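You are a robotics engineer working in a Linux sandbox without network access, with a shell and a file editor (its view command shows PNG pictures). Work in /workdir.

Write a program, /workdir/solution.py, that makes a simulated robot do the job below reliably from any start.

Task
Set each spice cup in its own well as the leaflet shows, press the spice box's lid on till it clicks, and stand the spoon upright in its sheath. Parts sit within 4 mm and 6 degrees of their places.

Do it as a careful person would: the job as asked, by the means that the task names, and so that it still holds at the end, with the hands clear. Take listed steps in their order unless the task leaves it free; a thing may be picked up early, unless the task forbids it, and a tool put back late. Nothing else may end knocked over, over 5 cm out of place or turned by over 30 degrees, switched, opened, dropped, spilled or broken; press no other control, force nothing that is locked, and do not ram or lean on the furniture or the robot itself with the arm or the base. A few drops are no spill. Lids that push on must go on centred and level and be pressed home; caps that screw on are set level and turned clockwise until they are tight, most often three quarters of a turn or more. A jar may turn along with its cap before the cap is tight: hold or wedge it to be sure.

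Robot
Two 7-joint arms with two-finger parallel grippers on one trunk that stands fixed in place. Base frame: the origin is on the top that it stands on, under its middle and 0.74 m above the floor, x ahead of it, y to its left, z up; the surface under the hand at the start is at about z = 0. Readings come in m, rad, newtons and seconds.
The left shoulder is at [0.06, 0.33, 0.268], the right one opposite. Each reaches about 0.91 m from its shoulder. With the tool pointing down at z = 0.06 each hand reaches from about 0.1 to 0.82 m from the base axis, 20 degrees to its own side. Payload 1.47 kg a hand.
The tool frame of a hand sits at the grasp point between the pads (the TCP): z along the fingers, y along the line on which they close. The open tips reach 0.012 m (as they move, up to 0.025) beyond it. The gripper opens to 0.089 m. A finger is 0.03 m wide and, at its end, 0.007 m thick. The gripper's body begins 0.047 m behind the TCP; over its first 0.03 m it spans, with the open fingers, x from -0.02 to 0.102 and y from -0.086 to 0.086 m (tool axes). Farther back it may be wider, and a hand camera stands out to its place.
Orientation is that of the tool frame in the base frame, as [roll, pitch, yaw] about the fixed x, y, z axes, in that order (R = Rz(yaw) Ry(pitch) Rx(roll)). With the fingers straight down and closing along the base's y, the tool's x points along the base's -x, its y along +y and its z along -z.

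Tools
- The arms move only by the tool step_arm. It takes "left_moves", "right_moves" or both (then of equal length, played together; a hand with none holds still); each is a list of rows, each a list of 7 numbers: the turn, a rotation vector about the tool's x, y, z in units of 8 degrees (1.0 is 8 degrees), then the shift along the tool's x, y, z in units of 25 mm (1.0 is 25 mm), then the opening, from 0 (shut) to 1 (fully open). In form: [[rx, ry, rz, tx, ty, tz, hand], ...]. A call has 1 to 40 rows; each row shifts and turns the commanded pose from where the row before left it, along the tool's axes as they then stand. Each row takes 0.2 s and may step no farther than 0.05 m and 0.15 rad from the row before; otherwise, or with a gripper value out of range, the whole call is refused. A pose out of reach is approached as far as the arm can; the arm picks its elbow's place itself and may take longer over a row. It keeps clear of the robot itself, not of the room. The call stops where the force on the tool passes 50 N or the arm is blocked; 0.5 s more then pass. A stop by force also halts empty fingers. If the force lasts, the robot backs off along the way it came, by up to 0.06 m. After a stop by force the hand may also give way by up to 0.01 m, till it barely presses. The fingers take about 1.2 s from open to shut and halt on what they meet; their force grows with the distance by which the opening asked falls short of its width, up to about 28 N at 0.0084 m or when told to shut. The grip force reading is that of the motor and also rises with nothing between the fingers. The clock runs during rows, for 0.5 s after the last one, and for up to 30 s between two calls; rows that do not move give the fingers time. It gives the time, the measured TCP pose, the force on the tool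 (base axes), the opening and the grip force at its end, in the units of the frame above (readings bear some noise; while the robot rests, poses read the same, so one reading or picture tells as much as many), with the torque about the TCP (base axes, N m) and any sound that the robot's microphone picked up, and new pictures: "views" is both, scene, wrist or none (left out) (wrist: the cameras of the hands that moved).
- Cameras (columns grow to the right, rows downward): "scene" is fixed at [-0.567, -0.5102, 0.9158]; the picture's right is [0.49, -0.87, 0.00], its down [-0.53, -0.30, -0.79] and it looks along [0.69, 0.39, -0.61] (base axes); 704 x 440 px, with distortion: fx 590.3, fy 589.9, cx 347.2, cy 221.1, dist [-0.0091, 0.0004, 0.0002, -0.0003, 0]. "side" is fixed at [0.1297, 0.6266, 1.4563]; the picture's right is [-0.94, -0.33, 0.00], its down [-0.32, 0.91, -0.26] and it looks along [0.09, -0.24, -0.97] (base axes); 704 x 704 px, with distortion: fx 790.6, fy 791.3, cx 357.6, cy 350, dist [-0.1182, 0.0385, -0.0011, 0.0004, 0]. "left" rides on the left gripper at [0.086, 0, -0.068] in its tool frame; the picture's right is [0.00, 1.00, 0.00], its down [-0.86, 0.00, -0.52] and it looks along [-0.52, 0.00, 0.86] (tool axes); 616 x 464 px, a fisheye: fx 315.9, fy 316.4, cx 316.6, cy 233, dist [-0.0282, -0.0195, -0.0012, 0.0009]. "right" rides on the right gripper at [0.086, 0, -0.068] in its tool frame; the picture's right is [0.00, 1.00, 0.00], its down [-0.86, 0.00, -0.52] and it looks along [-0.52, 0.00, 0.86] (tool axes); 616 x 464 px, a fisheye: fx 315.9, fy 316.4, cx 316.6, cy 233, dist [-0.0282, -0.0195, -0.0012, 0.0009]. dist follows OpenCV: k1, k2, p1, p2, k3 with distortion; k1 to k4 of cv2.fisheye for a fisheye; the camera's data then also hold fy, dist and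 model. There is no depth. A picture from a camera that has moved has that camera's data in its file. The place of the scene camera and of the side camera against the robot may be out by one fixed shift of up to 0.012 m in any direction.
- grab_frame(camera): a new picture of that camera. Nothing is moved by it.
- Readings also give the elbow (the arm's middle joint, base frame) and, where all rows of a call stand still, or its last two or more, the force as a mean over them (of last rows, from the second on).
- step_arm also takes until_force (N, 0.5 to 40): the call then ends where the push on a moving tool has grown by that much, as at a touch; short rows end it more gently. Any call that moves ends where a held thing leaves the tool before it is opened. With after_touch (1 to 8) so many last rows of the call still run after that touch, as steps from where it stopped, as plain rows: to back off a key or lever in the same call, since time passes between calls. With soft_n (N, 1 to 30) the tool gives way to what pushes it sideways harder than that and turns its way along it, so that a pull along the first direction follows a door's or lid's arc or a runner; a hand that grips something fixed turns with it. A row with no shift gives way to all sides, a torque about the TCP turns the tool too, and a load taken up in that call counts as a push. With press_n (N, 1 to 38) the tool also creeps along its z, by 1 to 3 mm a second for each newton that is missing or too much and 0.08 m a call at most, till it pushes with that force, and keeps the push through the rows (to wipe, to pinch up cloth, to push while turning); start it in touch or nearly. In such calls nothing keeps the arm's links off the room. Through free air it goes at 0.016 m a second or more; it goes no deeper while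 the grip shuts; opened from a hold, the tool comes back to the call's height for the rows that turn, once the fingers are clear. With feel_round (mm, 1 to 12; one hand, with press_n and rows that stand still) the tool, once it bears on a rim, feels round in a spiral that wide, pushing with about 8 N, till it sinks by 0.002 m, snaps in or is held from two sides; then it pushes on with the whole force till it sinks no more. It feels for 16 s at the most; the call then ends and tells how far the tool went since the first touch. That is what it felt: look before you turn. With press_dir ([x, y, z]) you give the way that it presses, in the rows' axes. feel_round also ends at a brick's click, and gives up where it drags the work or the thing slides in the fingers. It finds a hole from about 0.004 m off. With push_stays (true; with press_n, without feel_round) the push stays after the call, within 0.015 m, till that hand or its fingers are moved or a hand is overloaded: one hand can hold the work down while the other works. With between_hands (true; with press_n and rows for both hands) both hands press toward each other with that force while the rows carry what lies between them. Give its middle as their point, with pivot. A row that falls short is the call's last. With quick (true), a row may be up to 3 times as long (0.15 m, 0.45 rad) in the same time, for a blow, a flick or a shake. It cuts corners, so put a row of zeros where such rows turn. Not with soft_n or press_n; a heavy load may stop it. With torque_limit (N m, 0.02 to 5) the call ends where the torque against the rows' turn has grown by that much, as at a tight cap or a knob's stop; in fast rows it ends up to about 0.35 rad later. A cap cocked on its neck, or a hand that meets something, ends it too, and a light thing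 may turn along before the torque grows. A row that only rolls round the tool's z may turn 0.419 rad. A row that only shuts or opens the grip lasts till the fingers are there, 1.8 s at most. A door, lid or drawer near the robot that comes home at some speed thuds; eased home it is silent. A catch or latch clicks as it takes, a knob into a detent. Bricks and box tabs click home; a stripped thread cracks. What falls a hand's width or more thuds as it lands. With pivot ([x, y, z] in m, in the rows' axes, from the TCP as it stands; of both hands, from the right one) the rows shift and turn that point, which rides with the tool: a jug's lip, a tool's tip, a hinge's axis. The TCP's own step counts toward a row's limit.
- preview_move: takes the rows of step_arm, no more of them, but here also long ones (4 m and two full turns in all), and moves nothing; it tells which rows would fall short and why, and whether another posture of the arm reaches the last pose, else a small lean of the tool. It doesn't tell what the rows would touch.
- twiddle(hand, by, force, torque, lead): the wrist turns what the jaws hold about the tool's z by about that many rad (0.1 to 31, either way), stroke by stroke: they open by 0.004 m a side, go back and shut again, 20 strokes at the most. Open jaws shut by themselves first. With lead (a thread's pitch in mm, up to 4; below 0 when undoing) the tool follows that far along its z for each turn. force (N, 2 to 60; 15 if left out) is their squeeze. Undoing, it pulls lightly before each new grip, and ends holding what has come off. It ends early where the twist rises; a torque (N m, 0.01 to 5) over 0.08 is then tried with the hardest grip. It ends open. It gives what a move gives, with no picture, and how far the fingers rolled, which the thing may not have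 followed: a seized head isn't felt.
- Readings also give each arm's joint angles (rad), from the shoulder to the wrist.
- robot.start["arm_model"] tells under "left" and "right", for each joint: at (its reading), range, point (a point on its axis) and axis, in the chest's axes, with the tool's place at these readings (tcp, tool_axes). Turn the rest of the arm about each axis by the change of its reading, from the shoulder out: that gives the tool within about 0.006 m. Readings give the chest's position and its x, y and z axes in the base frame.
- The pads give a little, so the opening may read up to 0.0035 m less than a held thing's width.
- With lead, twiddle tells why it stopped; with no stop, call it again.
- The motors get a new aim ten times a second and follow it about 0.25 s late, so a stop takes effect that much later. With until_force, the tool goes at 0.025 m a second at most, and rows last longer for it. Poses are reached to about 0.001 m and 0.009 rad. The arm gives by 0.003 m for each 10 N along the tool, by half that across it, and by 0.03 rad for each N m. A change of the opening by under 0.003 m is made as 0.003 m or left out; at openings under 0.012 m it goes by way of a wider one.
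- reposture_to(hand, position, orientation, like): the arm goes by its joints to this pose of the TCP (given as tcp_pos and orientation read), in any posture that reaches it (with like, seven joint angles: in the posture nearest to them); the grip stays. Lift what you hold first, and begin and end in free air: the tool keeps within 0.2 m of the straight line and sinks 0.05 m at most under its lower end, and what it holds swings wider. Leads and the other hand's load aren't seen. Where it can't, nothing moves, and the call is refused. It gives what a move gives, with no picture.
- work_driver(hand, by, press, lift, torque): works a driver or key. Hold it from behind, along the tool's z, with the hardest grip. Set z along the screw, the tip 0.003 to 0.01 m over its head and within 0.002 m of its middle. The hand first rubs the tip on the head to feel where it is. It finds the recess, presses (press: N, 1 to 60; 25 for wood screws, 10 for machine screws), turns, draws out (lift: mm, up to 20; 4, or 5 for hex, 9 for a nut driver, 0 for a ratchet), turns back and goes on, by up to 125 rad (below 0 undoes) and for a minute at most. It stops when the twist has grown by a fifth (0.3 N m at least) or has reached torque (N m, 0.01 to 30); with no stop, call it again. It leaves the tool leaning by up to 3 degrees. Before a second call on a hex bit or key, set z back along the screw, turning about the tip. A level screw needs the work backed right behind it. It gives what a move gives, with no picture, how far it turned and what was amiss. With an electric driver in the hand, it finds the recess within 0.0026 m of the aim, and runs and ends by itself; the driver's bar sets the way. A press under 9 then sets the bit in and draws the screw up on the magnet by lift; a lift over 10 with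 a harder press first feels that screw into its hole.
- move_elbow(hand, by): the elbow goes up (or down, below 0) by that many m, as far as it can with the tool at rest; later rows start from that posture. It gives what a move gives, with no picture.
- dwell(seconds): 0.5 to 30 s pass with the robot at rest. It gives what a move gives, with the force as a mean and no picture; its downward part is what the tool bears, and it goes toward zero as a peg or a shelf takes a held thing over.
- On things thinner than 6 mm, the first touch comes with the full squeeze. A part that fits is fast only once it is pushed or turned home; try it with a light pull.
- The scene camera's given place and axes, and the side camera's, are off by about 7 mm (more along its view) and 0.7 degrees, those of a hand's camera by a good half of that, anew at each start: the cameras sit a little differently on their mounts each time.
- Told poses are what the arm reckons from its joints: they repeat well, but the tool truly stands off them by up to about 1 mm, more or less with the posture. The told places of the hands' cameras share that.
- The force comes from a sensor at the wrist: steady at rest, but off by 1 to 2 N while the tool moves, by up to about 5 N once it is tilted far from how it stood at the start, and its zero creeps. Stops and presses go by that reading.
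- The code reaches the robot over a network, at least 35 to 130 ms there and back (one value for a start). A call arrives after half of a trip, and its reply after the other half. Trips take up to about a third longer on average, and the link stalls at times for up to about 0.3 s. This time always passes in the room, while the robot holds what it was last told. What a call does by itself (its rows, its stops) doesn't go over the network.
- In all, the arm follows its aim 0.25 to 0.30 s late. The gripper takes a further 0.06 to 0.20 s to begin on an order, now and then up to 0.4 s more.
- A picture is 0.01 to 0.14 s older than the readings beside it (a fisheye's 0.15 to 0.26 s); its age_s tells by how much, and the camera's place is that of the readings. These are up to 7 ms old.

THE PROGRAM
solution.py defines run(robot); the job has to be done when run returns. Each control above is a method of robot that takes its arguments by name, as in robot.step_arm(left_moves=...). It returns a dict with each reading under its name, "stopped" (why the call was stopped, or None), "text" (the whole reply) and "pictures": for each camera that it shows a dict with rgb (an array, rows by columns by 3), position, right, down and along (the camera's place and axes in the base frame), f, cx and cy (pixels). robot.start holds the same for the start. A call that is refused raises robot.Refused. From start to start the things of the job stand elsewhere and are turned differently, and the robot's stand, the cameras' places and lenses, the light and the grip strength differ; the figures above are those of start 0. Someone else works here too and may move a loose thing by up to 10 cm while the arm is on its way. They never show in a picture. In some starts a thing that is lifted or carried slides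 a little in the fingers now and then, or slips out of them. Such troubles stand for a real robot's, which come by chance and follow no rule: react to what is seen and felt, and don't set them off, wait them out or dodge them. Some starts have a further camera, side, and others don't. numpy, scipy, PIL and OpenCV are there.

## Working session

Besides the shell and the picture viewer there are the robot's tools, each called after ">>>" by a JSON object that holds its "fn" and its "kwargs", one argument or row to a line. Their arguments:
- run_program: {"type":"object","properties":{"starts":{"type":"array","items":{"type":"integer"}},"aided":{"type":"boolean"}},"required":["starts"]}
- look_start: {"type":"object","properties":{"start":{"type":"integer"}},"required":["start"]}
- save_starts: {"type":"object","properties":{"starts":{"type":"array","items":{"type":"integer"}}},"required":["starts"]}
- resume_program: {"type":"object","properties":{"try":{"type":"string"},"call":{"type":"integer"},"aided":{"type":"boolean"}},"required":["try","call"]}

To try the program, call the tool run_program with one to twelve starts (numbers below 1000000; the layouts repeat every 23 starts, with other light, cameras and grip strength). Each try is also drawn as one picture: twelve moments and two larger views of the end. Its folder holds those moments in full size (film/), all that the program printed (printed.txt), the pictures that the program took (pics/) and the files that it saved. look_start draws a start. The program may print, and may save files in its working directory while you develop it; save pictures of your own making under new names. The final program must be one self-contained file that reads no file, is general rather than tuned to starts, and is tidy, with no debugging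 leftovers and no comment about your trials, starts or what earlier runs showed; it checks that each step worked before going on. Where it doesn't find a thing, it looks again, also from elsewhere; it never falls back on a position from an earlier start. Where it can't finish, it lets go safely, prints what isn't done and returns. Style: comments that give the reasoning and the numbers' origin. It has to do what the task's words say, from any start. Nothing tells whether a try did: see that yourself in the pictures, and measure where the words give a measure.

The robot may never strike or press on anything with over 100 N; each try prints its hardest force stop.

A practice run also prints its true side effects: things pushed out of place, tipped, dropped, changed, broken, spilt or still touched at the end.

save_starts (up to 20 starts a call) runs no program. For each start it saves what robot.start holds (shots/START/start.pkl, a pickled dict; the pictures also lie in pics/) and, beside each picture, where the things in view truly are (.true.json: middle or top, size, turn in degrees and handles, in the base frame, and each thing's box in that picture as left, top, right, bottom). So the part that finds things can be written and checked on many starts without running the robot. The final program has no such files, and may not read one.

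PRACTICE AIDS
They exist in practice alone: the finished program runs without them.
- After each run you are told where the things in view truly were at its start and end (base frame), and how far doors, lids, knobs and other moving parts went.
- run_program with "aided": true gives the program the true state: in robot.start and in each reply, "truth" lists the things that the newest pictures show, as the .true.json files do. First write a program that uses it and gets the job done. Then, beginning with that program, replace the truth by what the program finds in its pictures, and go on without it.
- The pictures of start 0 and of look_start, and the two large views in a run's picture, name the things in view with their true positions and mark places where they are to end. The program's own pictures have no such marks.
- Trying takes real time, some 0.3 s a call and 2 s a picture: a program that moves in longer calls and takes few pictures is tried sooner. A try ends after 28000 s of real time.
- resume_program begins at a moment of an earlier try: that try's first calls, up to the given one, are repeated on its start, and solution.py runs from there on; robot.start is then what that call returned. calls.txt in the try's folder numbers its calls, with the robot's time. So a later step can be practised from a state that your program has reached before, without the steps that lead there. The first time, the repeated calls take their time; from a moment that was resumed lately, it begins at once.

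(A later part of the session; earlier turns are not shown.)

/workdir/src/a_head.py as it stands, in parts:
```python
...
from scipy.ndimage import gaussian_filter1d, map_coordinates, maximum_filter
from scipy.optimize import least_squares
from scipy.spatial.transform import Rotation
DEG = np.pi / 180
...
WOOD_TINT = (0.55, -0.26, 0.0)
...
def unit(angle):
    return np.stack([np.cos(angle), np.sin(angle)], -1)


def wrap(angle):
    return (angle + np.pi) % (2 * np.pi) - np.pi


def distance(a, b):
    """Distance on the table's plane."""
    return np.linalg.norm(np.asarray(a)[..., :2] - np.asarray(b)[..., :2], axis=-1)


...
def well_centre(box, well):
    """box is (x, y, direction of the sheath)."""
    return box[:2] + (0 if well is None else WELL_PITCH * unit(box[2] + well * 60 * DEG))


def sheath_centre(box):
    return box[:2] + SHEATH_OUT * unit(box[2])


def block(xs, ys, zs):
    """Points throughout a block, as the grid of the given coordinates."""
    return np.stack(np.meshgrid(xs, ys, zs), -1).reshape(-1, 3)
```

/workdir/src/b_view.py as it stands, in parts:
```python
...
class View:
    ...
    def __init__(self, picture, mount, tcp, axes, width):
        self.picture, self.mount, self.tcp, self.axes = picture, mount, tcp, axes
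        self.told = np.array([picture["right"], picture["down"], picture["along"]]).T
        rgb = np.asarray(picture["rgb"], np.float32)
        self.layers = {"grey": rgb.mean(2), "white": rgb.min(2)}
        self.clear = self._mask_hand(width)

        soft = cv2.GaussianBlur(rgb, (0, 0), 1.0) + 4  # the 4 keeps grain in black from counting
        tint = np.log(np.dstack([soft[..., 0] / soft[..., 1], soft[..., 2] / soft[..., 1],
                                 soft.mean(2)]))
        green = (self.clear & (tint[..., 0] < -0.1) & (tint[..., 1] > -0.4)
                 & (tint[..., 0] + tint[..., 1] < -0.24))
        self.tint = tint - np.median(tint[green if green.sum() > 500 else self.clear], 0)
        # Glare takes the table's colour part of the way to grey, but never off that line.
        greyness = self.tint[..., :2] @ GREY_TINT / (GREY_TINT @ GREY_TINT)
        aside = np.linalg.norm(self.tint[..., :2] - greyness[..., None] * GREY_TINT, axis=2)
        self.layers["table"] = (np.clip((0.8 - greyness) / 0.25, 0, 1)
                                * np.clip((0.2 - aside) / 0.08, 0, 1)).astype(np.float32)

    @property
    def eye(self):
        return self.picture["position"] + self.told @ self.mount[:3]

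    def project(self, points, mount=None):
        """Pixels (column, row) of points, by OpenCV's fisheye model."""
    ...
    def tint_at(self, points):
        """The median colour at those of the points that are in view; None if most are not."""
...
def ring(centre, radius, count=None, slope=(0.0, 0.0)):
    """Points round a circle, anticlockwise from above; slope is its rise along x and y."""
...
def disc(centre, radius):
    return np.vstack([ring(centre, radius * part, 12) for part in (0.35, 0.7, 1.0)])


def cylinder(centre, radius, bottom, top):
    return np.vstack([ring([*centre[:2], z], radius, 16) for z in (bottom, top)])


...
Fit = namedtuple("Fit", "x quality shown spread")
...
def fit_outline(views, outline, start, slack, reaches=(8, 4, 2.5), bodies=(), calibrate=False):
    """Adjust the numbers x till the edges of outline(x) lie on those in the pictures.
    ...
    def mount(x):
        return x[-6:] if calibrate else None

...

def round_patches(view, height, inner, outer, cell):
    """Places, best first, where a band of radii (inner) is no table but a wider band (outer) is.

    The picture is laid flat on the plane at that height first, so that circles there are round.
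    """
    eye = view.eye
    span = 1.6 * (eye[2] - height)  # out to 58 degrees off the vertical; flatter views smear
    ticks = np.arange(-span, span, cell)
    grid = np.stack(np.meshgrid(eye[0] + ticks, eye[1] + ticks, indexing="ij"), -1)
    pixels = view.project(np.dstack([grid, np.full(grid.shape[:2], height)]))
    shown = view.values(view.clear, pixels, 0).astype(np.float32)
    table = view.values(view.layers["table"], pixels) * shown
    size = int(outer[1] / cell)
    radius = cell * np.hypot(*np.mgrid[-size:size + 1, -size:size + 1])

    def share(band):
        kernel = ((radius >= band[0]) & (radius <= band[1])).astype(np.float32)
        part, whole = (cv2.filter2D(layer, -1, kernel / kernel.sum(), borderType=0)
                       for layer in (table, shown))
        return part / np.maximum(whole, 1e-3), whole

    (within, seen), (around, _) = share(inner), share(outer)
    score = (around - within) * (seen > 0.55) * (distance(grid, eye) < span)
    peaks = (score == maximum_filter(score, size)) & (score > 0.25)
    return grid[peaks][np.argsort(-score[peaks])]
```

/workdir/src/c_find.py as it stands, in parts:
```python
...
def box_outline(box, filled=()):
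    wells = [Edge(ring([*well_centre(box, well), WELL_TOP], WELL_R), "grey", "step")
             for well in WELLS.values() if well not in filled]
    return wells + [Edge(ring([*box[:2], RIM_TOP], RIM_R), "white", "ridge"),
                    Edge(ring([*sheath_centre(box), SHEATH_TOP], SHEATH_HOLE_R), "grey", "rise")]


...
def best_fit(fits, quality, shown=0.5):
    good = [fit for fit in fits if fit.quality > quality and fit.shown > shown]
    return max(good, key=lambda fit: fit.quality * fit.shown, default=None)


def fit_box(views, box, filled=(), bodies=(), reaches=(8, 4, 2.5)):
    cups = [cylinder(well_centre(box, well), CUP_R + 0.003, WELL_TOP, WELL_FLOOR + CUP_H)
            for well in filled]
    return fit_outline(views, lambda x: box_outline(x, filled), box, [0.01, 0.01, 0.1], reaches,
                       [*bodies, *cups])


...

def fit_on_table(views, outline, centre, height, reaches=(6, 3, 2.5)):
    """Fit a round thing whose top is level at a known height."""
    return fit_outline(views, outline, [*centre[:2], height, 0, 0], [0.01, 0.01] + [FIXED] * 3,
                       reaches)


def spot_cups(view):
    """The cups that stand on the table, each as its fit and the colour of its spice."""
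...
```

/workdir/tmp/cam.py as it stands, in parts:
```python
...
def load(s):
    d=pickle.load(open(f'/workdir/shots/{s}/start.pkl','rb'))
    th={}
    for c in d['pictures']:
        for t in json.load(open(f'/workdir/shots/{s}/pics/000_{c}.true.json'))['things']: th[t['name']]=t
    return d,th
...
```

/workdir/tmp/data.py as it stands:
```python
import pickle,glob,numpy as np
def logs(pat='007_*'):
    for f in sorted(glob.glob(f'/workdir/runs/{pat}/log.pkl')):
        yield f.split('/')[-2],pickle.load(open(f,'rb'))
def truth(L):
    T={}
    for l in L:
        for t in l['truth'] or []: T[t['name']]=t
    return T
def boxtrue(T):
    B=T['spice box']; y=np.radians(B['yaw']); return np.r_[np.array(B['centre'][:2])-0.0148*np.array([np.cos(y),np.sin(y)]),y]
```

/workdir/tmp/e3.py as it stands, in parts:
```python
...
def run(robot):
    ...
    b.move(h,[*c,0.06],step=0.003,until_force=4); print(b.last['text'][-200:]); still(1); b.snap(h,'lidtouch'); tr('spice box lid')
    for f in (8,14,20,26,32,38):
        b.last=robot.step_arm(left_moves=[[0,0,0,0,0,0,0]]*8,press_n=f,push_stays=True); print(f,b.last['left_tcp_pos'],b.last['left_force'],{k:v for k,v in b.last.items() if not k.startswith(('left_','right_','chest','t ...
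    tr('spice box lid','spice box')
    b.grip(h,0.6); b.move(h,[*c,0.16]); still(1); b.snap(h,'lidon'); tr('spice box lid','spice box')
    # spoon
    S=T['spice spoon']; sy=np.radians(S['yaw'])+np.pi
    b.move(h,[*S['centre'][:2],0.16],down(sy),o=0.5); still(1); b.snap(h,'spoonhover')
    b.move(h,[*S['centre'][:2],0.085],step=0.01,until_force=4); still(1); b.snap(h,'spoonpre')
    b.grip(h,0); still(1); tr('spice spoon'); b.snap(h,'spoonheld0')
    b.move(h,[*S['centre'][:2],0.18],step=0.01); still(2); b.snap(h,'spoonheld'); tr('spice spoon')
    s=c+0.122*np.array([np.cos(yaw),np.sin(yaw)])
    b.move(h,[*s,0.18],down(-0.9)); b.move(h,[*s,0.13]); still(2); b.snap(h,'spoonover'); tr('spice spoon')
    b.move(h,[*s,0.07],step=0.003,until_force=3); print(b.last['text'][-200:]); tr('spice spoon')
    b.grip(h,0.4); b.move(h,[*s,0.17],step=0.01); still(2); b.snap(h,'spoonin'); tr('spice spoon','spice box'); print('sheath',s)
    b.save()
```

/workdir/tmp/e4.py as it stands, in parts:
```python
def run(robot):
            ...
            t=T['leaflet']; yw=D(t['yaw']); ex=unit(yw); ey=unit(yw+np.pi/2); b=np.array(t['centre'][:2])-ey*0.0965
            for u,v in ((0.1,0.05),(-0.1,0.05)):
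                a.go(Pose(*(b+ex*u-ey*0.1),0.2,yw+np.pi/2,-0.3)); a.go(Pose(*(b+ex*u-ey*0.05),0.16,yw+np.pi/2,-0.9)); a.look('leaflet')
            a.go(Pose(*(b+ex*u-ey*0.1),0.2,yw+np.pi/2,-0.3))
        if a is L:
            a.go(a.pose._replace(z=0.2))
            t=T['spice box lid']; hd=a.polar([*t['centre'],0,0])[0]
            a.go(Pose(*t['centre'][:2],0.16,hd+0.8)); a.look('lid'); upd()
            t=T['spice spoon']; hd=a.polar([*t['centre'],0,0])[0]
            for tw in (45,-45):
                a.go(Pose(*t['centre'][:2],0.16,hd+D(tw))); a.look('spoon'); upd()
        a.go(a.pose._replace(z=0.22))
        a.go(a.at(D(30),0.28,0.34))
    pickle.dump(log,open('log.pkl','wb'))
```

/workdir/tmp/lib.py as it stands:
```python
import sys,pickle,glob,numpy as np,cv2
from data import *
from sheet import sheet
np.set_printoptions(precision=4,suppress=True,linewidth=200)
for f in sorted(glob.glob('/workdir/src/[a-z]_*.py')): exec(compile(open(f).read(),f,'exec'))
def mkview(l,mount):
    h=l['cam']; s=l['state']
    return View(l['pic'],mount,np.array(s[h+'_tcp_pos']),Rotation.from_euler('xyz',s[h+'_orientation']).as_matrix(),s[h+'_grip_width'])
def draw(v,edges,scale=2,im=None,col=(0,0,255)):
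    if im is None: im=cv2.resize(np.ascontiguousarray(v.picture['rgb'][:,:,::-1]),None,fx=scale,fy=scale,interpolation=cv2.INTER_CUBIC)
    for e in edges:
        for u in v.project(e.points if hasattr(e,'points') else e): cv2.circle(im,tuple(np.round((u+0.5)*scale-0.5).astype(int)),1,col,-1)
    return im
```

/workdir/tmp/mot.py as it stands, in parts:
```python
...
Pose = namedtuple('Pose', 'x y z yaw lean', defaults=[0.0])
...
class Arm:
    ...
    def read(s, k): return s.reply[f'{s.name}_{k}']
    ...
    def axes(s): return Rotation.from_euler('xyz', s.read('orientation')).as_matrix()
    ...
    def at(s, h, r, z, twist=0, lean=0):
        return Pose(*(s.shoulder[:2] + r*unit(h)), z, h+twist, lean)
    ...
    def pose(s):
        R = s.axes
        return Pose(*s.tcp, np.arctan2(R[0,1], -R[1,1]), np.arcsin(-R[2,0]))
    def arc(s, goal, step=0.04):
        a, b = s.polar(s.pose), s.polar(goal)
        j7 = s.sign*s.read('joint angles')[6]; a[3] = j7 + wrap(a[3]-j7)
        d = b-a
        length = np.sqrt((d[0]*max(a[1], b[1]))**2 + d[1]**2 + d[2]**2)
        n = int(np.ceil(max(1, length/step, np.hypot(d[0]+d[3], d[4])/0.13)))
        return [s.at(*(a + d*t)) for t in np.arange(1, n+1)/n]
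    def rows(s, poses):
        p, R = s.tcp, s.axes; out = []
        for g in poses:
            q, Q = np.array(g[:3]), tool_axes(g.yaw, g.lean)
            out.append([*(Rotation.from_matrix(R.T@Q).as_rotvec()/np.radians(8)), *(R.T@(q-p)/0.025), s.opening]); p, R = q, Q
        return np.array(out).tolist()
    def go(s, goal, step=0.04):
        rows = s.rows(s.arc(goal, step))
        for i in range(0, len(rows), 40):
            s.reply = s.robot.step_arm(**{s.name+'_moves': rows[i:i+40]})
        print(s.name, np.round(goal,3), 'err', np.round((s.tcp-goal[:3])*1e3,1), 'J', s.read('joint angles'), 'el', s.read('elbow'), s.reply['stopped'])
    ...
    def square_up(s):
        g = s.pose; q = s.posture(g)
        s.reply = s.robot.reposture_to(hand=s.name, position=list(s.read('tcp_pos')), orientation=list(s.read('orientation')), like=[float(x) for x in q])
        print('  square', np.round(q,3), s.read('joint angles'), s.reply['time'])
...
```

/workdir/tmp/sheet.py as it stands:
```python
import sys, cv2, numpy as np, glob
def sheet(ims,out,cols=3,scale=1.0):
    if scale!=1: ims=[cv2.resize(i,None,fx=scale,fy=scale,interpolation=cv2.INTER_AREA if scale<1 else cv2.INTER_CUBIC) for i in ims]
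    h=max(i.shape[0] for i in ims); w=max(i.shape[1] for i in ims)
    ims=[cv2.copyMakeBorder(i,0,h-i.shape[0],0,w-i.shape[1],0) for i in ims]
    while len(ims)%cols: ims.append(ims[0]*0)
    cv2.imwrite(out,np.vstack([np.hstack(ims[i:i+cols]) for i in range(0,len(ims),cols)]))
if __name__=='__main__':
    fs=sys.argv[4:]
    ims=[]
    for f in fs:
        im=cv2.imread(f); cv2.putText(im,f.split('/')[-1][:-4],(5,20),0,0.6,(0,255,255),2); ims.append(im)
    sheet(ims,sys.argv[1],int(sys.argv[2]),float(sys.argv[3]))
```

```bash
cd /workdir && python - <<'E'
s=open('src/c_find.py').read()
a=s.index("def fit_box("); b=s.index("def fit_on_table")
s=s[:a]+'''def fit_box(views, box, filled=(), bodies=(), calibrate=False):
    """Fit the box, whose filled wells are hidden. To calibrate, x goes on with the mount."""
    cups = [cylinder(well_centre(box, well), CUP_R + 0.003, WELL_TOP, WELL_FLOOR + CUP_H)
            for well in filled]
    start, slack, reaches = [*box[:3]], [0.01, 0.01, 0.1], (8, 4, 2.5)
    if calibrate:  # a hand's camera sits about 4 mm and 0.4 degrees off its told place
        start, slack = [*start, *views[0].mount], slack + [0.004] * 3 + [0.4 * DEG] * 3
        reaches = (12, *reaches)
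    return fit_outline(views, lambda x: box_outline(x, filled), start, slack, reaches,
                       [*bodies, *cups], calibrate)


def spot_box(view, filled=(), bodies=()):
    """Search the picture for a disc of the box's size with the black sheath at its side."""
    fits = []
    for centre in round_patches(view, RIM_TOP, (0.05, 0.095), (0.108, 0.125), 0.004)[:3]:
        turns = np.arange(0, 360, 3) * DEG
        spots = centre + SHEATH_OUT * unit(turns)
        tints = [view.tint_at(disc([*spot, SHEATH_TOP], SHEATH_R)) for spot in spots]
        dark = np.array([0 if tint is None else -tint[2] for tint in tints])
        dark = gaussian_filter1d(dark, 1, mode="wrap")
        # The sheath has under 0.6 of the table's brightness.
        for turn in turns[(dark == maximum_filter(dark, 15, mode="wrap")) & (dark > 0.5)]:
            fit = fit_box([view], [*centre, turn], filled, bodies, calibrate=True)
            if abs(wrap(fit.x[2] - turn)) < 8 * DEG:
                fits.append(fit)
    return best_fit(fits, 0.6)


'''+s[b:]
open('src/c_find.py','w').write(s)
E
cd tmp && cat > t4.py <<'E'
from lib import *
import time
M=pickle.load(open('mounts.pkl','rb'))
for name,L in logs():
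    T=truth(L); b=boxtrue(T); s=name[-2:]
    for i,l in enumerate(L):
        if l['tag'] not in ('survey','box'): continue
        v=mkview(l,np.zeros(6)); f=spot_box(v)
        s+=f" {l['tag'][0]}{distance(v.eye,b)*100:.0f}:"+(f"{distance(f.x,b)*1e3:.0f}/{wrap(f.x[2]-b[2])/DEG:.0f}/q{f.quality*100:.0f}" if f else '-')
    print(s)
E
python t4.py
cat > t5.py <<'E'
from lib import *
M=pickle.load(open('mounts.pkl','rb')); R=[]
for name,L in logs():
    T=truth(L); C={n[:-4]:np.array(t['centre']) for n,t in T.items() if n.endswith('cup')}
    for i,l in enumerate(L):
        if l['tag']=='leaflet': continue
        v=mkview(l,M[name,l['cam']])
        for f,tint in spot_cups(v):
            n=min(C,key=lambda n:distance(C[n],f.x)); e=distance(C[n],f.x)
            d={k:np.linalg.norm((tint-SPICE_TINTS[k])*[1,1,.4]) for k in SPICE_TINTS}; g=min(d,key=d.get)
            R.append(dict(run=name[-2:],i=i,tag=l['tag'].split()[0],n=n if e<.02 else None,e=e,q=f.quality,sh=f.shown,tint=tint,g=g,d=d[g],dist=distance(v.eye,f.x)/(v.eye[2]-.042),x=f.x[:2]))
pickle.dump(R,open('cups.pkl','wb'))
for n in list(SPICE_TINTS)+[None]:
    r=[x for x in R if x['n']==n and x['sh']>.6]
    print(n,len(r),'q',np.percentile([x['q'] for x in r],[0,10,50,90,100]).round(2),'e',np.percentile([x['e']*1e3 for x in r],[50,90,100]).round(1),'d',np.percentile([x['d'] for x in r],[0,50,90,100]).round(2),'wrong',sum(x['g']!=n for x in r))
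for x in R:
    if x['n'] is None and x['q']>.6 and x['sh']>.6 and x['d']<.3: print(x['run'],x['i'],x['x'],round(x['q'],2),x['g'],round(x['d'],2),round(x['dist'],2))
E
time python t5.py
```

```text
46 s7:6/0/q82 s27:- b10:6/-1/q87 b10:7/-1/q92 b10:6/-1/q94 s41:- s52:- s28:6/-0/q82 s7:- s21:- b10:4/-0/q86 b10:- b10:-
47 s11:11/0/q88 s28:3/-0/q82 b10:3/-0/q86 b10:1/-0/q82 b10:- s36:7/1/q79 s47:- s26:- s12:6/0/q85 s23:3/0/q86 b10:5/0/q87 b10:5/0/q86 b10:2/0/q91
48 s10:14/0/q96 s22:5/-0/q88 b10:2/0/q83 b10:3/0/q84 b10:- s38:3/0/q76 s50:- s31:- s12:2/-0/q82 s19:5/-0/q89 b10:2/-0/q86 b10:1/-0/q88 b10:4/-0/q89
49 s13:8/-0/q87 s29:4/-1/q84 b10:5/-0/q84 b10:2/-1/q86 b10:3/-0/q87 s35:6/-0/q81 s45:- s25:- s13:11/-1/q87 s25:6/-1/q83 b10:5/-1/q88 b10:5/-1/q86 b10:5/-1/q89
50 s12:- s31:1/-0/q84 b10:1/-0/q89 b10:2/-0/q85 b10:- s38:7/0/q78 s47:- s24:- s11:11/0/q90 s26:4/-0/q85 b10:5/0/q89 b10:- b10:3/0/q89
51 s11:7/-0/q87 s31:1/-1/q83 b10:2/-0/q88 b10:5/-0/q86 b10:2/-1/q88 s39:- s49:- s25:- s10:7/0/q89 s25:6/-0/q83 b10:6/-0/q87 b10:6/-0/q88 b10:3/-0/q90
52 s11:7/0/q87 s26:2/-0/q85 b10:1/-0/q87 b10:2/-0/q83 b10:- s36:3/-0/q78 s48:- s28:- s13:1/-0/q81 s22:3/-0/q87 b10:0/-0/q86 b10:0/-0/q87 b10:0/-0/q90
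53 s11:12/1/q84 s29:- b10:4/0/q87 b10:- b10:4/-0/q86 s38:- s48:- s25:6/-0/q90 s10:6/0/q89 s25:3/-0/q83 b10:1/0/q85 b10:1/0/q89 b10:2/0/q90
salt 122 q [0.42 0.84 1.   1.   1.  ] e [ 1.4  2.6 15.5] d [0.01 0.03 0.08 0.18] wrong 1
chilli 84 q [0.96 1.   1.   1.   1.  ] e [1.5 2.4 3.7] d [0.   0.11 0.19 0.3 ] wrong 0
turmeric 73 q [0.88 0.96 1.   1.   1.  ] e [1.4 2.5 4.5] d [0.02 0.15 0.42 0.59] wrong 0
mustard seed 110 q [0.23 0.98 1.   1.   1.  ] e [ 1.5  3.  14.7] d [0.01 0.07 0.15 0.16] wrong 0
cardamom 62 q [0.92 0.98 1.   1.   1.  ] e [1.5 3.  5.5] d [0.02 0.07 0.14 0.17] wrong 0
cumin 83 q [0.31 0.98 1.   1.   1.  ] e [ 1.1  2.4 11.2] d [0.02 0.08 0.14 0.17] wrong 0
coriander 92 q [0.14 0.98 1.   1.   1.  ] e [ 1.3  2.7 19.4] d [0.01 0.04 0.1  0.15] wrong 0
None 2839 q [0.   0.1  0.23 0.38 0.73] e [197.7 345.5 549.2] d [0.01 0.16 0.26 0.61] wrong 2839
50 0 [0.0688 0.4356] 0.63 salt 0.18 1.31
50 9 [0.474  0.5278] 0.6 cumin 0.16 1.3
50 10 [0.4535 0.4861] 0.62 cumin 0.29 1.5
52 1 [0.5597 0.0799] 0.63 salt 0.23 1.17
52 14 [0.4271 0.2192] 0.73 mustard seed 0.27 1.18
real	1m12.781s
user	1m11.448s
sys	0m0.608s
```

```bash
cd /workdir/tmp && cat > t6.py <<'E'
from lib import *
ims=[]
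for name,L in logs():
    T=truth(L); b=boxtrue(T); s=name[-2:]
    for i,l in enumerate(L):
        if (s,i) not in [('46',1),('46',10),('46',13),('46',14),('47',4),('48',4),('50',0),('50',4),('50',12),('52',4),('53',3),('53',1)]: continue
        v=mkview(l,np.zeros(6)); P=round_patches(v, RIM_TOP, (0.05, 0.095), (0.108, 0.125), 0.004)[:3]
        c=P[np.argmin(distance(P,b))]
        turns=b[2]+np.arange(-9,10,3)*DEG
        t=[v.tint_at(disc([*(c+SHEATH_OUT*unit(a)),SHEATH_TOP],SHEATH_R)) for a in turns]
        print(s,i,(distance(P,b)*1e3).round(0),[None if x is None else round(float(x[2]),2) for x in t])
        u=v.project([*sheath_centre(b),.04]).astype(int); im=cv2.copyMakeBorder(l['pic']['rgb'][:,:,::-1],50,50,50,50,0)[u[1]:u[1]+100,u[0]:u[0]+100]; ims.append(np.ascontiguousarray(im))
sheet(ims,'a.png',6,2)
E
python t6.py
```

```text
46 1 [ 14. 224. 704.] [-0.32, -0.36, -0.55, -0.9, -1.0, -1.19, -1.29]
46 10 [  6. 244. 287.] [0.12, 0.09, -0.14, -0.35, -0.15, -0.03, 0.03]
46 13 [ 10. 214.] [-0.01, -0.02, -0.03, -0.03, -0.01, 0.0, 0.03]
46 14 [  7. 224. 279.] [None, -0.03, -0.33, -0.52, -0.11, -0.06, -0.06]
47 4 [  9. 223. 251.] [None, None, None, None, None, None, None]
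48 4 [4.] [None, None, None, None, -0.29, 0.08, 0.2]
50 0 [ 13. 430. 645.] [-0.34, -0.35, -0.32, -0.34, -0.26, -0.24, -0.19]
50 4 [2.] [None, None, None, None, None, None, 0.3]
50 12 [  7. 224.] [-0.0, 0.0, -0.04, -0.73, -0.4, 0.02, 0.01]
52 4 [  2. 226. 249.] [None, None, None, 0.01, 0.08, 0.08, 0.09]
53 1 [ 13. 246. 665.] [None, None, None, None, None, None, -1.15]
53 3 [  9. 225. 195.] [0.0, -0.02, -0.08, -0.08, -0.09, -0.07, -0.07]Traceback (most recent call last):
  File "/workdir/tmp/t6.py", line 13, in <module>
    sheet(ims,'a.png',6,2)
    ~~~~~^^^^^^^^^^^^^^^^^
  File "/workdir/tmp/sheet.py", line 3, in sheet
    if scale!=1: ims=[cv2.resize(i,None,fx=scale,fy=scale,interpolation=cv2.INTER_AREA if scale<1 else cv2.INTER_CUBIC) for i in ims]
                      ~~~~~~~~~~^^^^^^^^^^^^^^^^^^^^^^^^^^^^^^^^^^^^^^^^^^^^^^^^^^^^^^^^^^^^^^^^^^^^^^^^^^^^^^^^^^^^^^^
cv2.error: OpenCV(4.12.0) /io/opencv/modules/imgproc/src/resize.cpp:4208: error: (-215:Assertion failed) !ssize.empty() in function 'resize'
```

View /workdir/tmp/a.png

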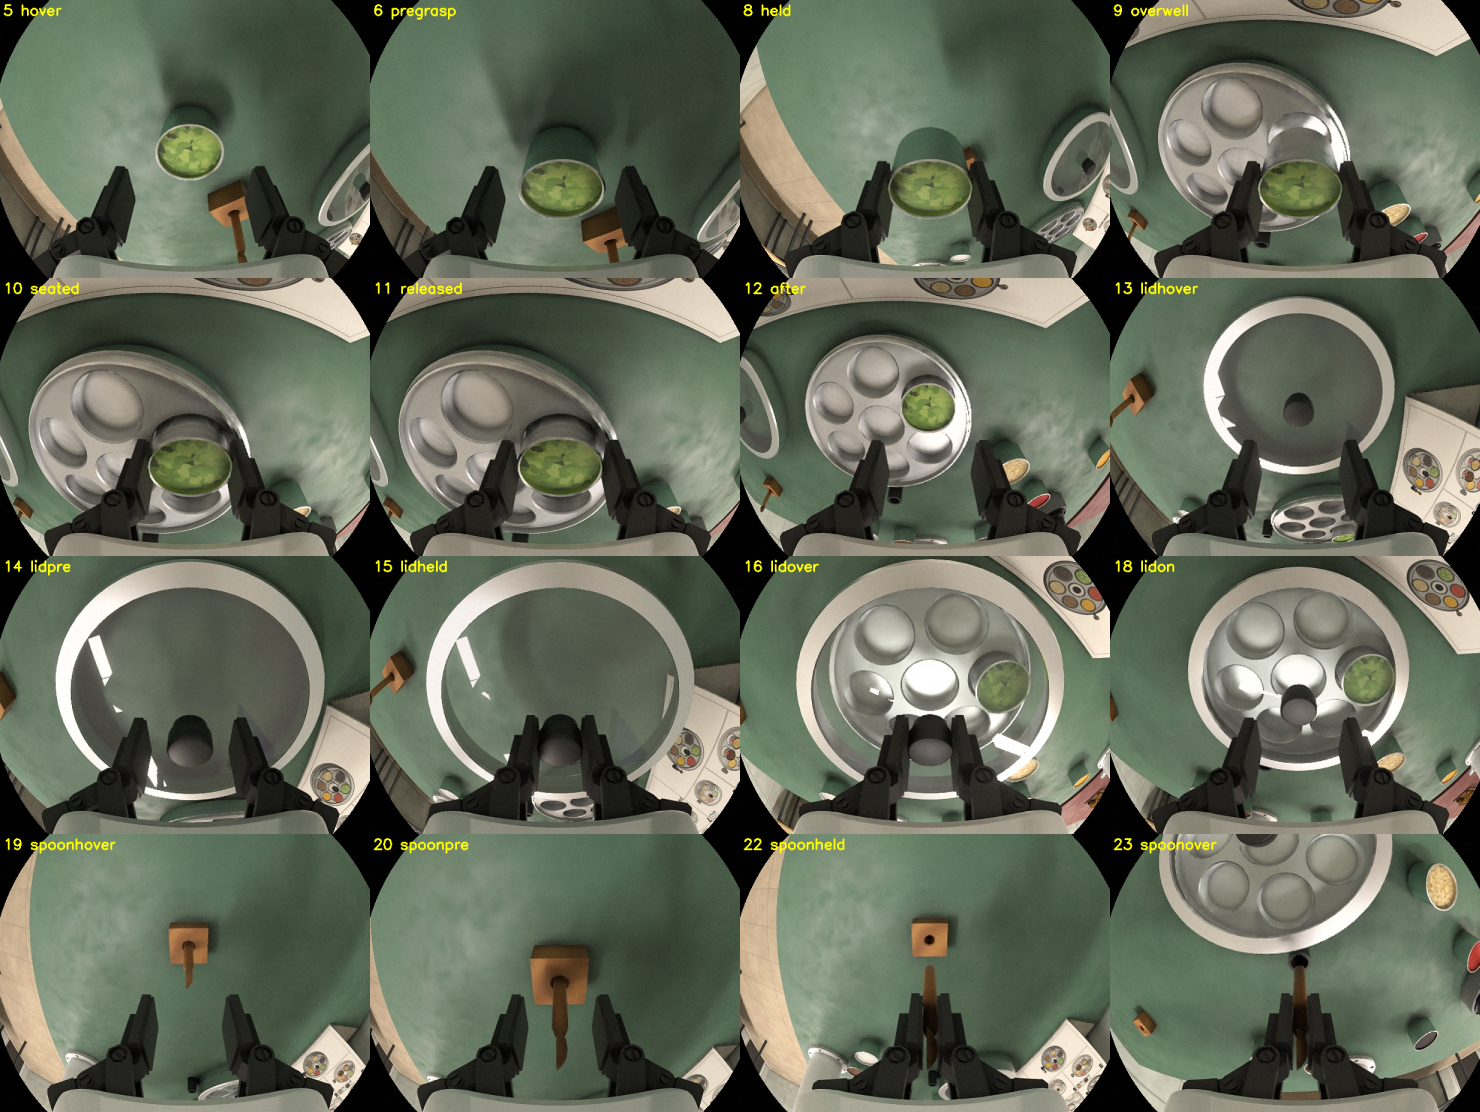

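```bash
cd /workdir && python - <<'E'
s=open('src/c_find.py').read()
s=s.replace('''        turns = np.arange(0, 360, 3) * DEG
        spots = centre + SHEATH_OUT * unit(turns)
        tints = [view.tint_at(disc([*spot, SHEATH_TOP], SHEATH_R)) for spot in spots]
''','''        rim = fit_outline([view], lambda x: [Edge(ring(x, BOX_R - 0.001), "white", "fall")],
                          [*centre, RIM_TOP - 0.004], [0.01] * 3, (20, 10, 5), bodies)
        centre = rim.x[:2]
        turns = np.arange(0, 360, 2) * DEG
        tints = [view.tint_at(disc([*spot, rim.x[2] + 0.01], 0.8 * SHEATH_R))
                 for spot in centre + SHEATH_OUT * unit(turns)]
''').replace('maximum_filter(dark, 15,','maximum_filter(dark, 21,')
open('src/c_find.py','w').write(s)
E
cd tmp; python t4.py
```

```text
46 s7:7/0/q82 s27:5/-0/q87 b10:6/-1/q87 b10:6/-1/q92 b10:6/-1/q94 s41:3/60/q74 s52:- s28:6/-0/q82 s7:5/0/q85 s21:8/-0/q82 b10:4/-0/q86 b10:3/-0/q86 b10:6/-0/q88
47 s11:11/0/q88 s28:3/-0/q82 b10:3/-0/q85 b10:1/-0/q82 b10:- s36:6/1/q79 s47:- s26:- s12:6/0/q86 s23:2/0/q86 b10:5/0/q87 b10:5/0/q86 b10:3/0/q91
48 s10:14/0/q96 s22:5/-0/q88 b10:2/0/q83 b10:3/0/q84 b10:- s38:4/-0/q76 s50:- s31:2/120/q76 s12:2/-0/q82 s19:5/-0/q88 b10:1/-0/q86 b10:0/-0/q88 b10:3/-0/q89
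49 s13:8/-0/q87 s29:5/-1/q84 b10:5/-0/q84 b10:2/-1/q86 b10:3/-0/q88 s35:- s45:- s25:- s13:10/-1/q87 s25:6/-1/q83 b10:4/-1/q88 b10:4/-1/q86 b10:4/-1/q89
50 s12:8/0/q89 s31:1/-0/q84 b10:0/-0/q89 b10:2/-0/q85 b10:- s38:8/0/q79 s47:- s24:- s11:10/0/q90 s26:4/-0/q84 b10:4/0/q89 b10:5/0/q87 b10:3/0/q89
51 s11:6/-0/q87 s31:31/-0/q62 b10:2/-0/q88 b10:3/-1/q86 b10:1/-0/q88 s39:31/-1/q60 s49:- s25:- s10:7/-0/q89 s25:5/-0/q82 b10:5/-0/q87 b10:6/-0/q88 b10:4/-0/q89
52 s11:7/0/q88 s26:2/-0/q85 b10:2/-0/q87 b10:3/-0/q83 b10:- s36:3/-0/q77 s48:- s28:- s13:1/-0/q81 s22:3/-0/q85 b10:1/-0/q86 b10:0/-0/q87 b10:1/-0/q90
53 s11:12/1/q84 s29:- b10:4/0/q87 b10:0/0/q84 b10:2/-0/q86 s38:3/0/q80 s48:- s25:6/-0/q90 s10:5/0/q88 s25:3/-0/q83 b10:2/0/q85 b10:2/0/q89 b10:2/0/q90
```

```bash
cd /workdir && python - <<'E'
s=open('src/c_find.py').read()
a=s.index("        dark = np.array([0 if"); b=s.index("            fit = fit_box([view], [*centre, turn]")
s=s[:a]+'''        light = np.array([np.nan if tint is None else tint[2] for tint in tints])
        # The sheath has under two thirds of the brightness of the table 12 degrees to each side.
        dark = np.nan_to_num(np.minimum(np.roll(light, 6), np.roll(light, -6)) - light)
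        for turn in turns[(dark == maximum_filter(dark, 21, mode="wrap")) & (dark > 0.4)]:
'''+s[b:]
s=s.replace("    return best_fit(fits, 0.6)\n","    return best_fit(fits, 0.68)\n")
open('src/c_find.py','w').write(s)
E
cd tmp; python t4.py
cat > t7.py <<'E'
from lib import *
M=pickle.load(open('mounts.pkl','rb'))
ims=[]
def crop(v,p,h=50):
    u=v.project(p).astype(int); return np.ascontiguousarray(cv2.copyMakeBorder(v.picture['rgb'][:,:,::-1],h,h,h,h,0)[u[1]:u[1]+2*h,u[0]:u[0]+2*h])
for name,L in list(logs())[:4]:
    T=truth(L); t=T['spice spoon']
    for l in L:
        if l['tag']=='spoon':
            v=mkview(l,M[name,'left']); im=cv2.resize(crop(v,[*t['centre'][:2],.07],70),None,fx=2,fy=2,interpolation=cv2.INTER_CUBIC)
            yaw=np.arctan2(v.axes[0,1],-v.axes[1,1]); cv2.putText(im,f"{wrap(yaw-t['yaw']*DEG)/DEG:.0f}",(5,20),0,.6,(0,255,255),1); ims.append(im)
L=pickle.load(open('/workdir/runs/005_start0/log.pkl','rb'))
for l in L:
    if l['tag'] in('spoonpre','spoonheld','spoonover','spoonin'):
        im=l['pic']['rgb'][170:450,176:456,::-1]; ims.append(np.ascontiguousarray((255*(im/255.)**.6).astype(np.uint8)))
sheet(ims,'a.png',4,1)
E
python t7.py
```

```text
46 s7:7/0/q82 s27:5/-0/q86 b10:6/-1/q87 b10:6/-1/q92 b10:6/-1/q94 s41:3/-0/q76 s52:- s28:6/-0/q82 s7:5/0/q85 s21:8/-0/q82 b10:4/-0/q86 b10:3/-0/q86 b10:6/-0/q88
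47 s11:10/0/q88 s28:3/-0/q82 b10:3/-0/q85 b10:1/-0/q83 b10:- s36:6/1/q79 s47:- s26:- s12:6/0/q86 s23:2/0/q86 b10:5/0/q87 b10:5/0/q86 b10:3/0/q91
48 s10:14/0/q96 s22:5/-0/q88 b10:2/0/q83 b10:3/0/q84 b10:- s38:4/-0/q76 s50:- s31:- s12:2/-0/q82 s19:5/-0/q88 b10:1/-0/q86 b10:0/-0/q88 b10:3/-0/q89
49 s13:8/-0/q87 s29:5/-1/q84 b10:5/-0/q84 b10:2/-1/q86 b10:- s35:- s45:- s25:- s13:10/-1/q87 s25:6/-1/q83 b10:4/-1/q88 b10:4/-1/q86 b10:4/-1/q89
50 s12:8/0/q89 s31:1/-0/q84 b10:0/-0/q89 b10:2/-0/q85 b10:- s38:8/0/q78 s47:- s24:- s11:10/0/q90 s26:4/0/q84 b10:4/0/q89 b10:5/0/q87 b10:3/0/q89
51 s11:6/-0/q87 s31:- b10:2/-0/q88 b10:3/-1/q87 b10:- s39:- s49:- s25:- s10:7/-0/q89 s25:5/-0/q82 b10:5/-0/q87 b10:6/-0/q88 b10:4/-0/q89
52 s11:7/0/q88 s26:2/-0/q85 b10:2/-0/q88 b10:3/-0/q83 b10:- s36:- s48:- s28:- s13:1/-0/q81 s22:3/-0/q85 b10:1/-0/q86 b10:0/-0/q87 b10:1/-0/q90
53 s11:12/1/q84 s29:- b10:4/0/q87 b10:0/0/q84 b10:2/-0/q86 s38:3/0/q80 s48:- s25:6/-0/q91 s10:5/0/q88 s25:3/-0/q83 b10:2/0/q85 b10:2/0/q89 b10:-
```

View /workdir/tmp/a.png

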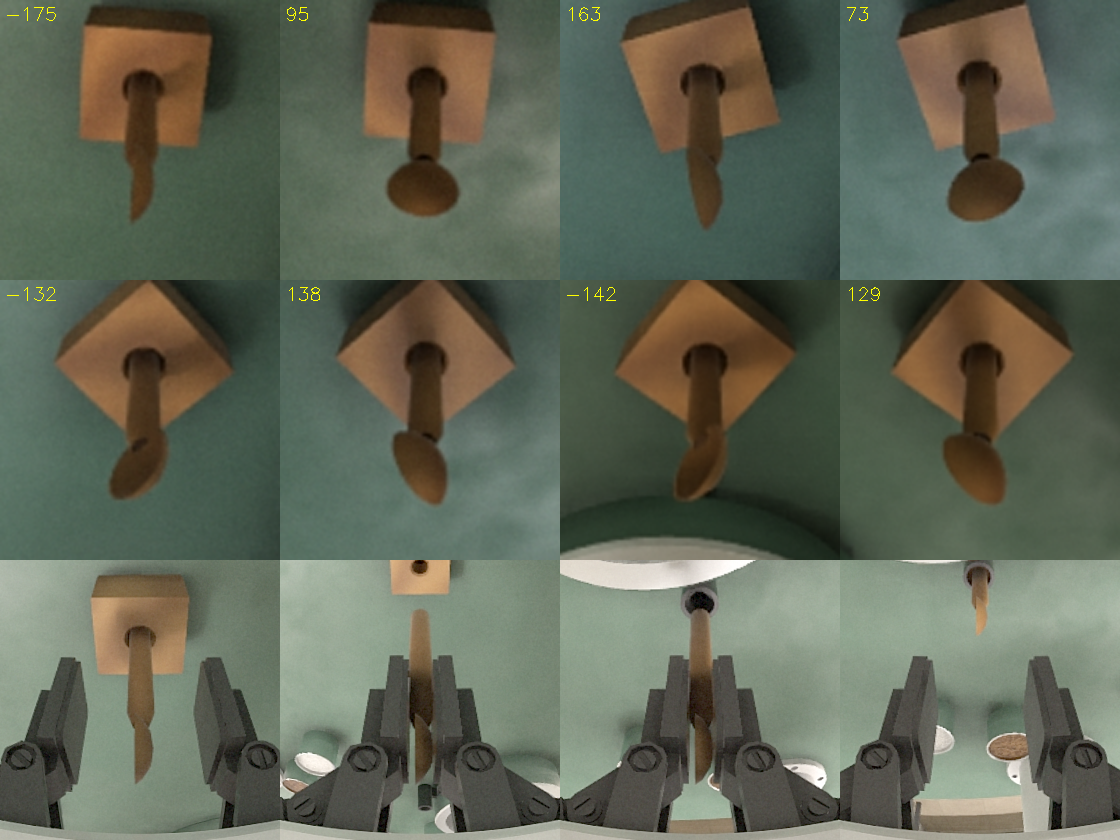

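```bash
cd /workdir && python - <<'E'
s=open('src/b_view.py').read()
s=s.replace('''                                * np.clip((0.2 - aside) / 0.08, 0, 1)).astype(np.float32)
''','''                                * np.clip((0.2 - aside) / 0.08, 0, 1)).astype(np.float32)
        # From -1 to 1, with 0 halfway between the warmth (red over blue) of table and wood.
        warmth = (self.tint[..., 0] - self.tint[..., 1]) / (WOOD_TINT[0] - WOOD_TINT[1])
        self.layers["wood"] = np.clip(4 * warmth - 2, -1, 1)
''')
s=s.replace('''def round_patches(''','''def fit_shadow(views, bodies, start, slack):
    """Adjust the numbers x till the convex bodies(x) cover as much wood and as little else as
    they can. The quality is the share of wood in what they cover, less that just round it."""
    start, slack = np.array(start, float), np.array(slack, float)

    def covers(x):
        for view in views:
            cover = np.zeros(view.clear.shape, np.uint8)
            for body in bodies(x):
                corners = (16 * view.project(body)).astype(np.int32)
                cv2.fillConvexPoly(cover, cv2.convexHull(corners), 1, shift=4)
            yield view, cover

    def misfit(y):
        wood = sum(cv2.mean(view.layers["wood"], cover)[0] * cv2.countNonZero(cover)
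                   for view, cover in covers(start + y * slack))
        return 10 * y @ y - wood  # going as far as the slack costs as much as ten pixels

    y = np.zeros(len(start))
    for size in (1.0, 0.25):
        simplex = np.vstack([y, y + size * np.eye(len(y))])
        y = minimize(misfit, y, method="Nelder-Mead",
                     options={"initial_simplex": simplex, "xatol": 0.01, "fatol": 1}).x
    inside, outside = [], []
    for view, cover in covers(start + y * slack):
        fringe = cv2.dilate(cover, np.ones((9, 9))) > cv2.dilate(cover, np.ones((3, 3)))
        inside.extend(view.layers["wood"][cover > 0] > 0)
        outside.extend(view.layers["wood"][fringe] > 0)
    quality = np.mean(inside) - np.mean(outside) if inside else 0.0
    return Fit(start + y * slack, quality, -misfit(y), slack)


def round_patches(''')
open('src/b_view.py','w').write(s)
s=open('src/a_head.py').read()
s=s.replace("import least_squares","import least_squares, minimize")
open('src/a_head.py','w').write(s)
E
cd tmp; cat > t8.py <<'E'
from lib import *
import time
M=pickle.load(open('mounts.pkl','rb'))
A=np.arange(16)*np.pi/8
def spoon(x):
    c=np.array([x[0],x[1],0]); R=Rotation.from_euler('z',x[2]).as_matrix()
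    y0,dep,zc,hh,hw,hr,ht,sh=x[3:]
    bowl=np.vstack([np.c_[hw*np.cos(e)*np.cos(A),np.full(16,y0+dep*np.sin(e)),zc+hh*np.cos(e)*np.sin(A)] for e in (0,.5,1,1.4)])
    return [c+b@R.T for b in (bowl,cylinder([0,0],hr,.004,ht),block([-sh,sh],[-sh,sh],[0,.028]))]
out=[]
for name,L in logs():
    T=truth(L); t=T['spice spoon']
    V=[mkview(l,M[name,'left']) for l in L if l['tag']=='spoon']
    x0=[*t['centre'][:2],t['yaw']*DEG,-.002,.006,.093,.012,.0095,.005,.08,.022]
    t0=time.time(); f=fit_shadow(V,spoon,x0,[.002,.002,.05]+[.002]*8)
    print(((f.x-x0)*1e3)[:3].round(1),(f.x[3:]*1e3).round(1),round(f.quality,2),round(f.shown),round(time.time()-t0,1)); out.append(f.x[3:])
print(np.median(out,0)*1e3)
E
python t8.py
```

```text
[-0.1 -1.   3.2] [-1.8  4.7 93.5 11.8  9.1  4.2 81.6 21.8] 0.97 8924 0.3
[ 0.5 -0.7  4. ] [-1.9  5.  93.1 11.9  9.3  4.2 81.6 21.7] 0.98 10043 0.3
[-0.2 -1.1  3.9] [-2.1  5.5 92.9 12.5  9.2  4.9 82.1 21.6] 0.98 9768 0.3
[ 0.6 -0.1 13.6] [-2.2  5.8 92.9 12.3  9.3  4.7 80.9 21.7] 0.99 10367 0.3
[2.  0.3 2.4] [-2.1  5.1 93.3 12.1  9.2  4.4 80.  21.6] 0.96 9269 0.3
[ 0.9 -0.9 -4.3] [-1.8  5.4 93.1 12.2 10.   4.4 80.  21.8] 0.97 10064 0.4
[-1.2  0.5  3.9] [-1.8  5.2 93.6 12.   9.6  4.6 81.6 21.7] 0.98 9888 0.4
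[-0.6  0.3 15.2] [-2.3  5.5 91.9 12.4  9.3  4.5 82.  21.7] 0.98 10183 0.3
[-2.0114  5.2867 93.1295 12.1752  9.2866  4.4649 81.5841 21.6764]
```

```bash
cd /workdir && cat tmp/mot.py > solution.py && cat >> solution.py <<'E'
def run(robot):
    import builtins; global print; P=builtins.print; print=lambda *a:None
    L=Arm(robot,'left',[]); D=np.radians
    L.go(L.pose._replace(z=0.33)); L.go(L.at(D(30),0.28,0.34)); L.square_up()
    e=lambda g:np.r_[(L.tcp-g[:3])*1e3,(L.pose.yaw-g.yaw)*1e3,(L.pose.lean-g.lean)*1e3,L.axes[2,1]*1e3].round(1)
    for g in (Pose(.38,.12,.15,-.6),Pose(.33,.2,.13,.6),Pose(.45,.1,.13,-1.6)):
        L.go(g); P('go',e(g))
        for k in range(2): L.reply=robot.step_arm(left_moves=[[0]*6+[1]]); P(' still',e(g))
        for k in range(3): L.go(g); P(' again',e(g))
        g2=g._replace(z=g.z-.03)
        L.reply=robot.step_arm(left_moves=L.rows(L.arc(g2,.003)),until_force=3); P(' down',e(g2),L.reply['stopped'])
    r=robot.preview_move(left_moves=[[0,0,0,1,0,0,1]]); P({k:v for k,v in r.items()})
    r=robot.preview_move(left_moves=L.rows([Pose(.3,.1,.15,-.6),Pose(.06,.0,.1,-1.6)])); P({k:v for k,v in r.items()})
    P([k for k in L.reply])
E
```

```text
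(no output)
```

>>> {"fn": "run_program", "kwargs": {
  "starts": [0],
  "aided": true
}}

```text
start 0: the program ran to its end; ended at 38 s after 26 calls; force stops 0; side effects: none; picture: runs/008_start0/film.png
truly, at the start (base frame, m): spice box middle [0.392, 0.109, 0.02], turned 142.0 degrees; salt cup middle [0.242, 0.343, 0.021], turned -137.0 degrees; turmeric cup middle [0.089, -0.164, 0.021], turned 105.0 degrees; chilli cup middle [0.12, 0.004, 0.021], turned 160.0 degrees; cardamom cup middle [0.532, 0.589, 0.021], turned -73.0 degrees; mustard seed cup middle [0.045, 0.154, 0.021], turned -125.0 degrees; coriander cup middle [0.25, 0.012, 0.021], turned -38.0 degrees; cumin cup middle [0.167, 0.301, 0.021], turned 143.0 degrees; spice spoon middle [0.474, 0.497, 0.055], turned -118.0 degrees; spice box lid middle [0.598, 0.287, 0.027], turned -136.0 degrees; spoon stand middle [0.474, 0.497, 0.014], turned -118.0 degrees; leaflet middle [0.593, -0.042, 0.133], turned -135.0 degrees
truly, at the end (base frame, m): spice box middle [0.391, 0.18, 0.02], turned 143.0 degrees; salt cup middle [0.242, 0.343, 0.021], turned -137.0 degrees; turmeric cup middle [0.089, -0.164, 0.021], turned 105.0 degrees; chilli cup middle [0.12, 0.004, 0.021], turned 160.0 degrees; cardamom cup middle [0.532, 0.589, 0.021], turned -73.0 degrees; mustard seed cup middle [0.045, 0.154, 0.021], turned -125.0 degrees; coriander cup middle [0.25, 0.012, 0.021], turned -38.0 degrees; cumin cup middle [0.167, 0.301, 0.021], turned 143.0 degrees; spice spoon middle [0.474, 0.497, 0.055], turned -118.0 degrees; spice box lid middle [0.598, 0.287, 0.027], turned -136.0 degrees; leaflet middle [0.593, -0.042, 0.133], turned -135.0 degrees; spoon stand middle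 [0.474, 0.497, 0.014], turned -118.0 degrees
ed': None, 'text': "left hand would fall short: row 2 (row 2: the arm would meet the robot's body; short by 0.031 m and 0.122 rad; no clear posture reaches the last pose from here)", 'left hand would fall short': "row 2 (row 2: the arm would meet the robot's body; short by 0.031 m and 0.122 rad; no clear posture reaches the last pose from here)", 'truth': [{'name': 'spice box', 'centre': [0.391, 0.18, 0.02], 'size': [0.235, 0.206, 0.04], 'yaw': 143.0, 'tilt': 0, 'foot_top_z': [0.0, 0.04]}, {'name': 'salt cup', 'centre': [0.242, 0.343, 0.021], 'size': [0.052, 0.051, 0.042], 'yaw': -137.0, 'tilt': 0, 'foot_top_z': [0.0, 0.042]}, {'name': 'turmeric cup', 'centre': [0.089, -0.164, 0.021], 'size': [0.052, 0.051, 0.042], 'yaw': 105.0, 'tilt': 0, 'foot_top_z': [0.0, 0.042]}, {'name': 'chilli cup', 'centre': [0.12, 0.004, 0.021], 'size': [0.052, 0.051, 0.042], 'yaw': 160.0, 'tilt': 0, 'foot_top_z': [0.0, 0.042]}, {'name': 'cardamom cup', 'centre': [0.532, 0.589, 0.021], 'size': [0.052, 0.051, 0.042], 'yaw': -73.0, 'tilt': 0, 'foot_top_z': [0.0, 0.042]}, {'name': 'mustard seed cup', 'centre': [0.045, 0.154, 0.021], 'size': [0.052, 0.051, 0.042], 'yaw': -125.0, 'tilt': 0, 'foot_top_z': [0.0, 0.042]}, {'name': 'coriander cup', 'centre': [0.25, 0.012, 0.021], 'size': [0.052, 0.051, 0.042], 'yaw': -38.0, 'tilt': 0, 'foot_top_z': [0.0, 0.042]}, {'name': 'cumin cup', 'centre': [0.167, 0.301, 0.021], 'size': [0.052, 0.051, 0.042], 'yaw': 143.0, 'tilt': 0, 'foot_top_z': [0.0, 0.042]}, {'name': 'spice spoon', 'centre': [0.474, 0.497, 0.055], 'size': [0.019, 0.01, 0.101], 'yaw': -118.0, 'tilt': 0, 'foot_top_z': [0.004, 0.105]}, {'name': 'spice box lid', 'centre': [0.598, 0.287, 0.027], 'size': [0.21, 0.21, 0.054], 'yaw': -136.0, 'tilt': 0, 'foot_top_z':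 [0.0, 0.054]}, {'name': 'leaflet', 'centre': [0.593, -0.042, 0.133], 'size': [0.42, 0.193, 0.265], 'yaw': -135.0, 'tilt': 0, 'foot_top_z': [0.0, 0.265]}, {'name': 'spoon stand', 'centre': [0.474, 0.497, 0.014], 'size': [0.044, 0.044, 0.028], 'yaw': -118.0, 'tilt': 0, 'foot_top_z': [0.0, 0.028]}], 'pictures': {}}
['stopped', 'text', 'time', 'left_tcp_pos', 'left_orientation', 'left_force', 'left_torque', 'left_grip_width', 'left_gripper_force', 'left_joint angles', 'left_elbow', 'right_tcp_pos', 'right_orientation', 'right_force', 'right_torque', 'right_grip_width', 'right_gripper_force', 'right_joint angles', 'right_elbow', "left joints allow a turn about the tool's z of", 'chest position', 'chest axes', 'truth', 'pictures']
```

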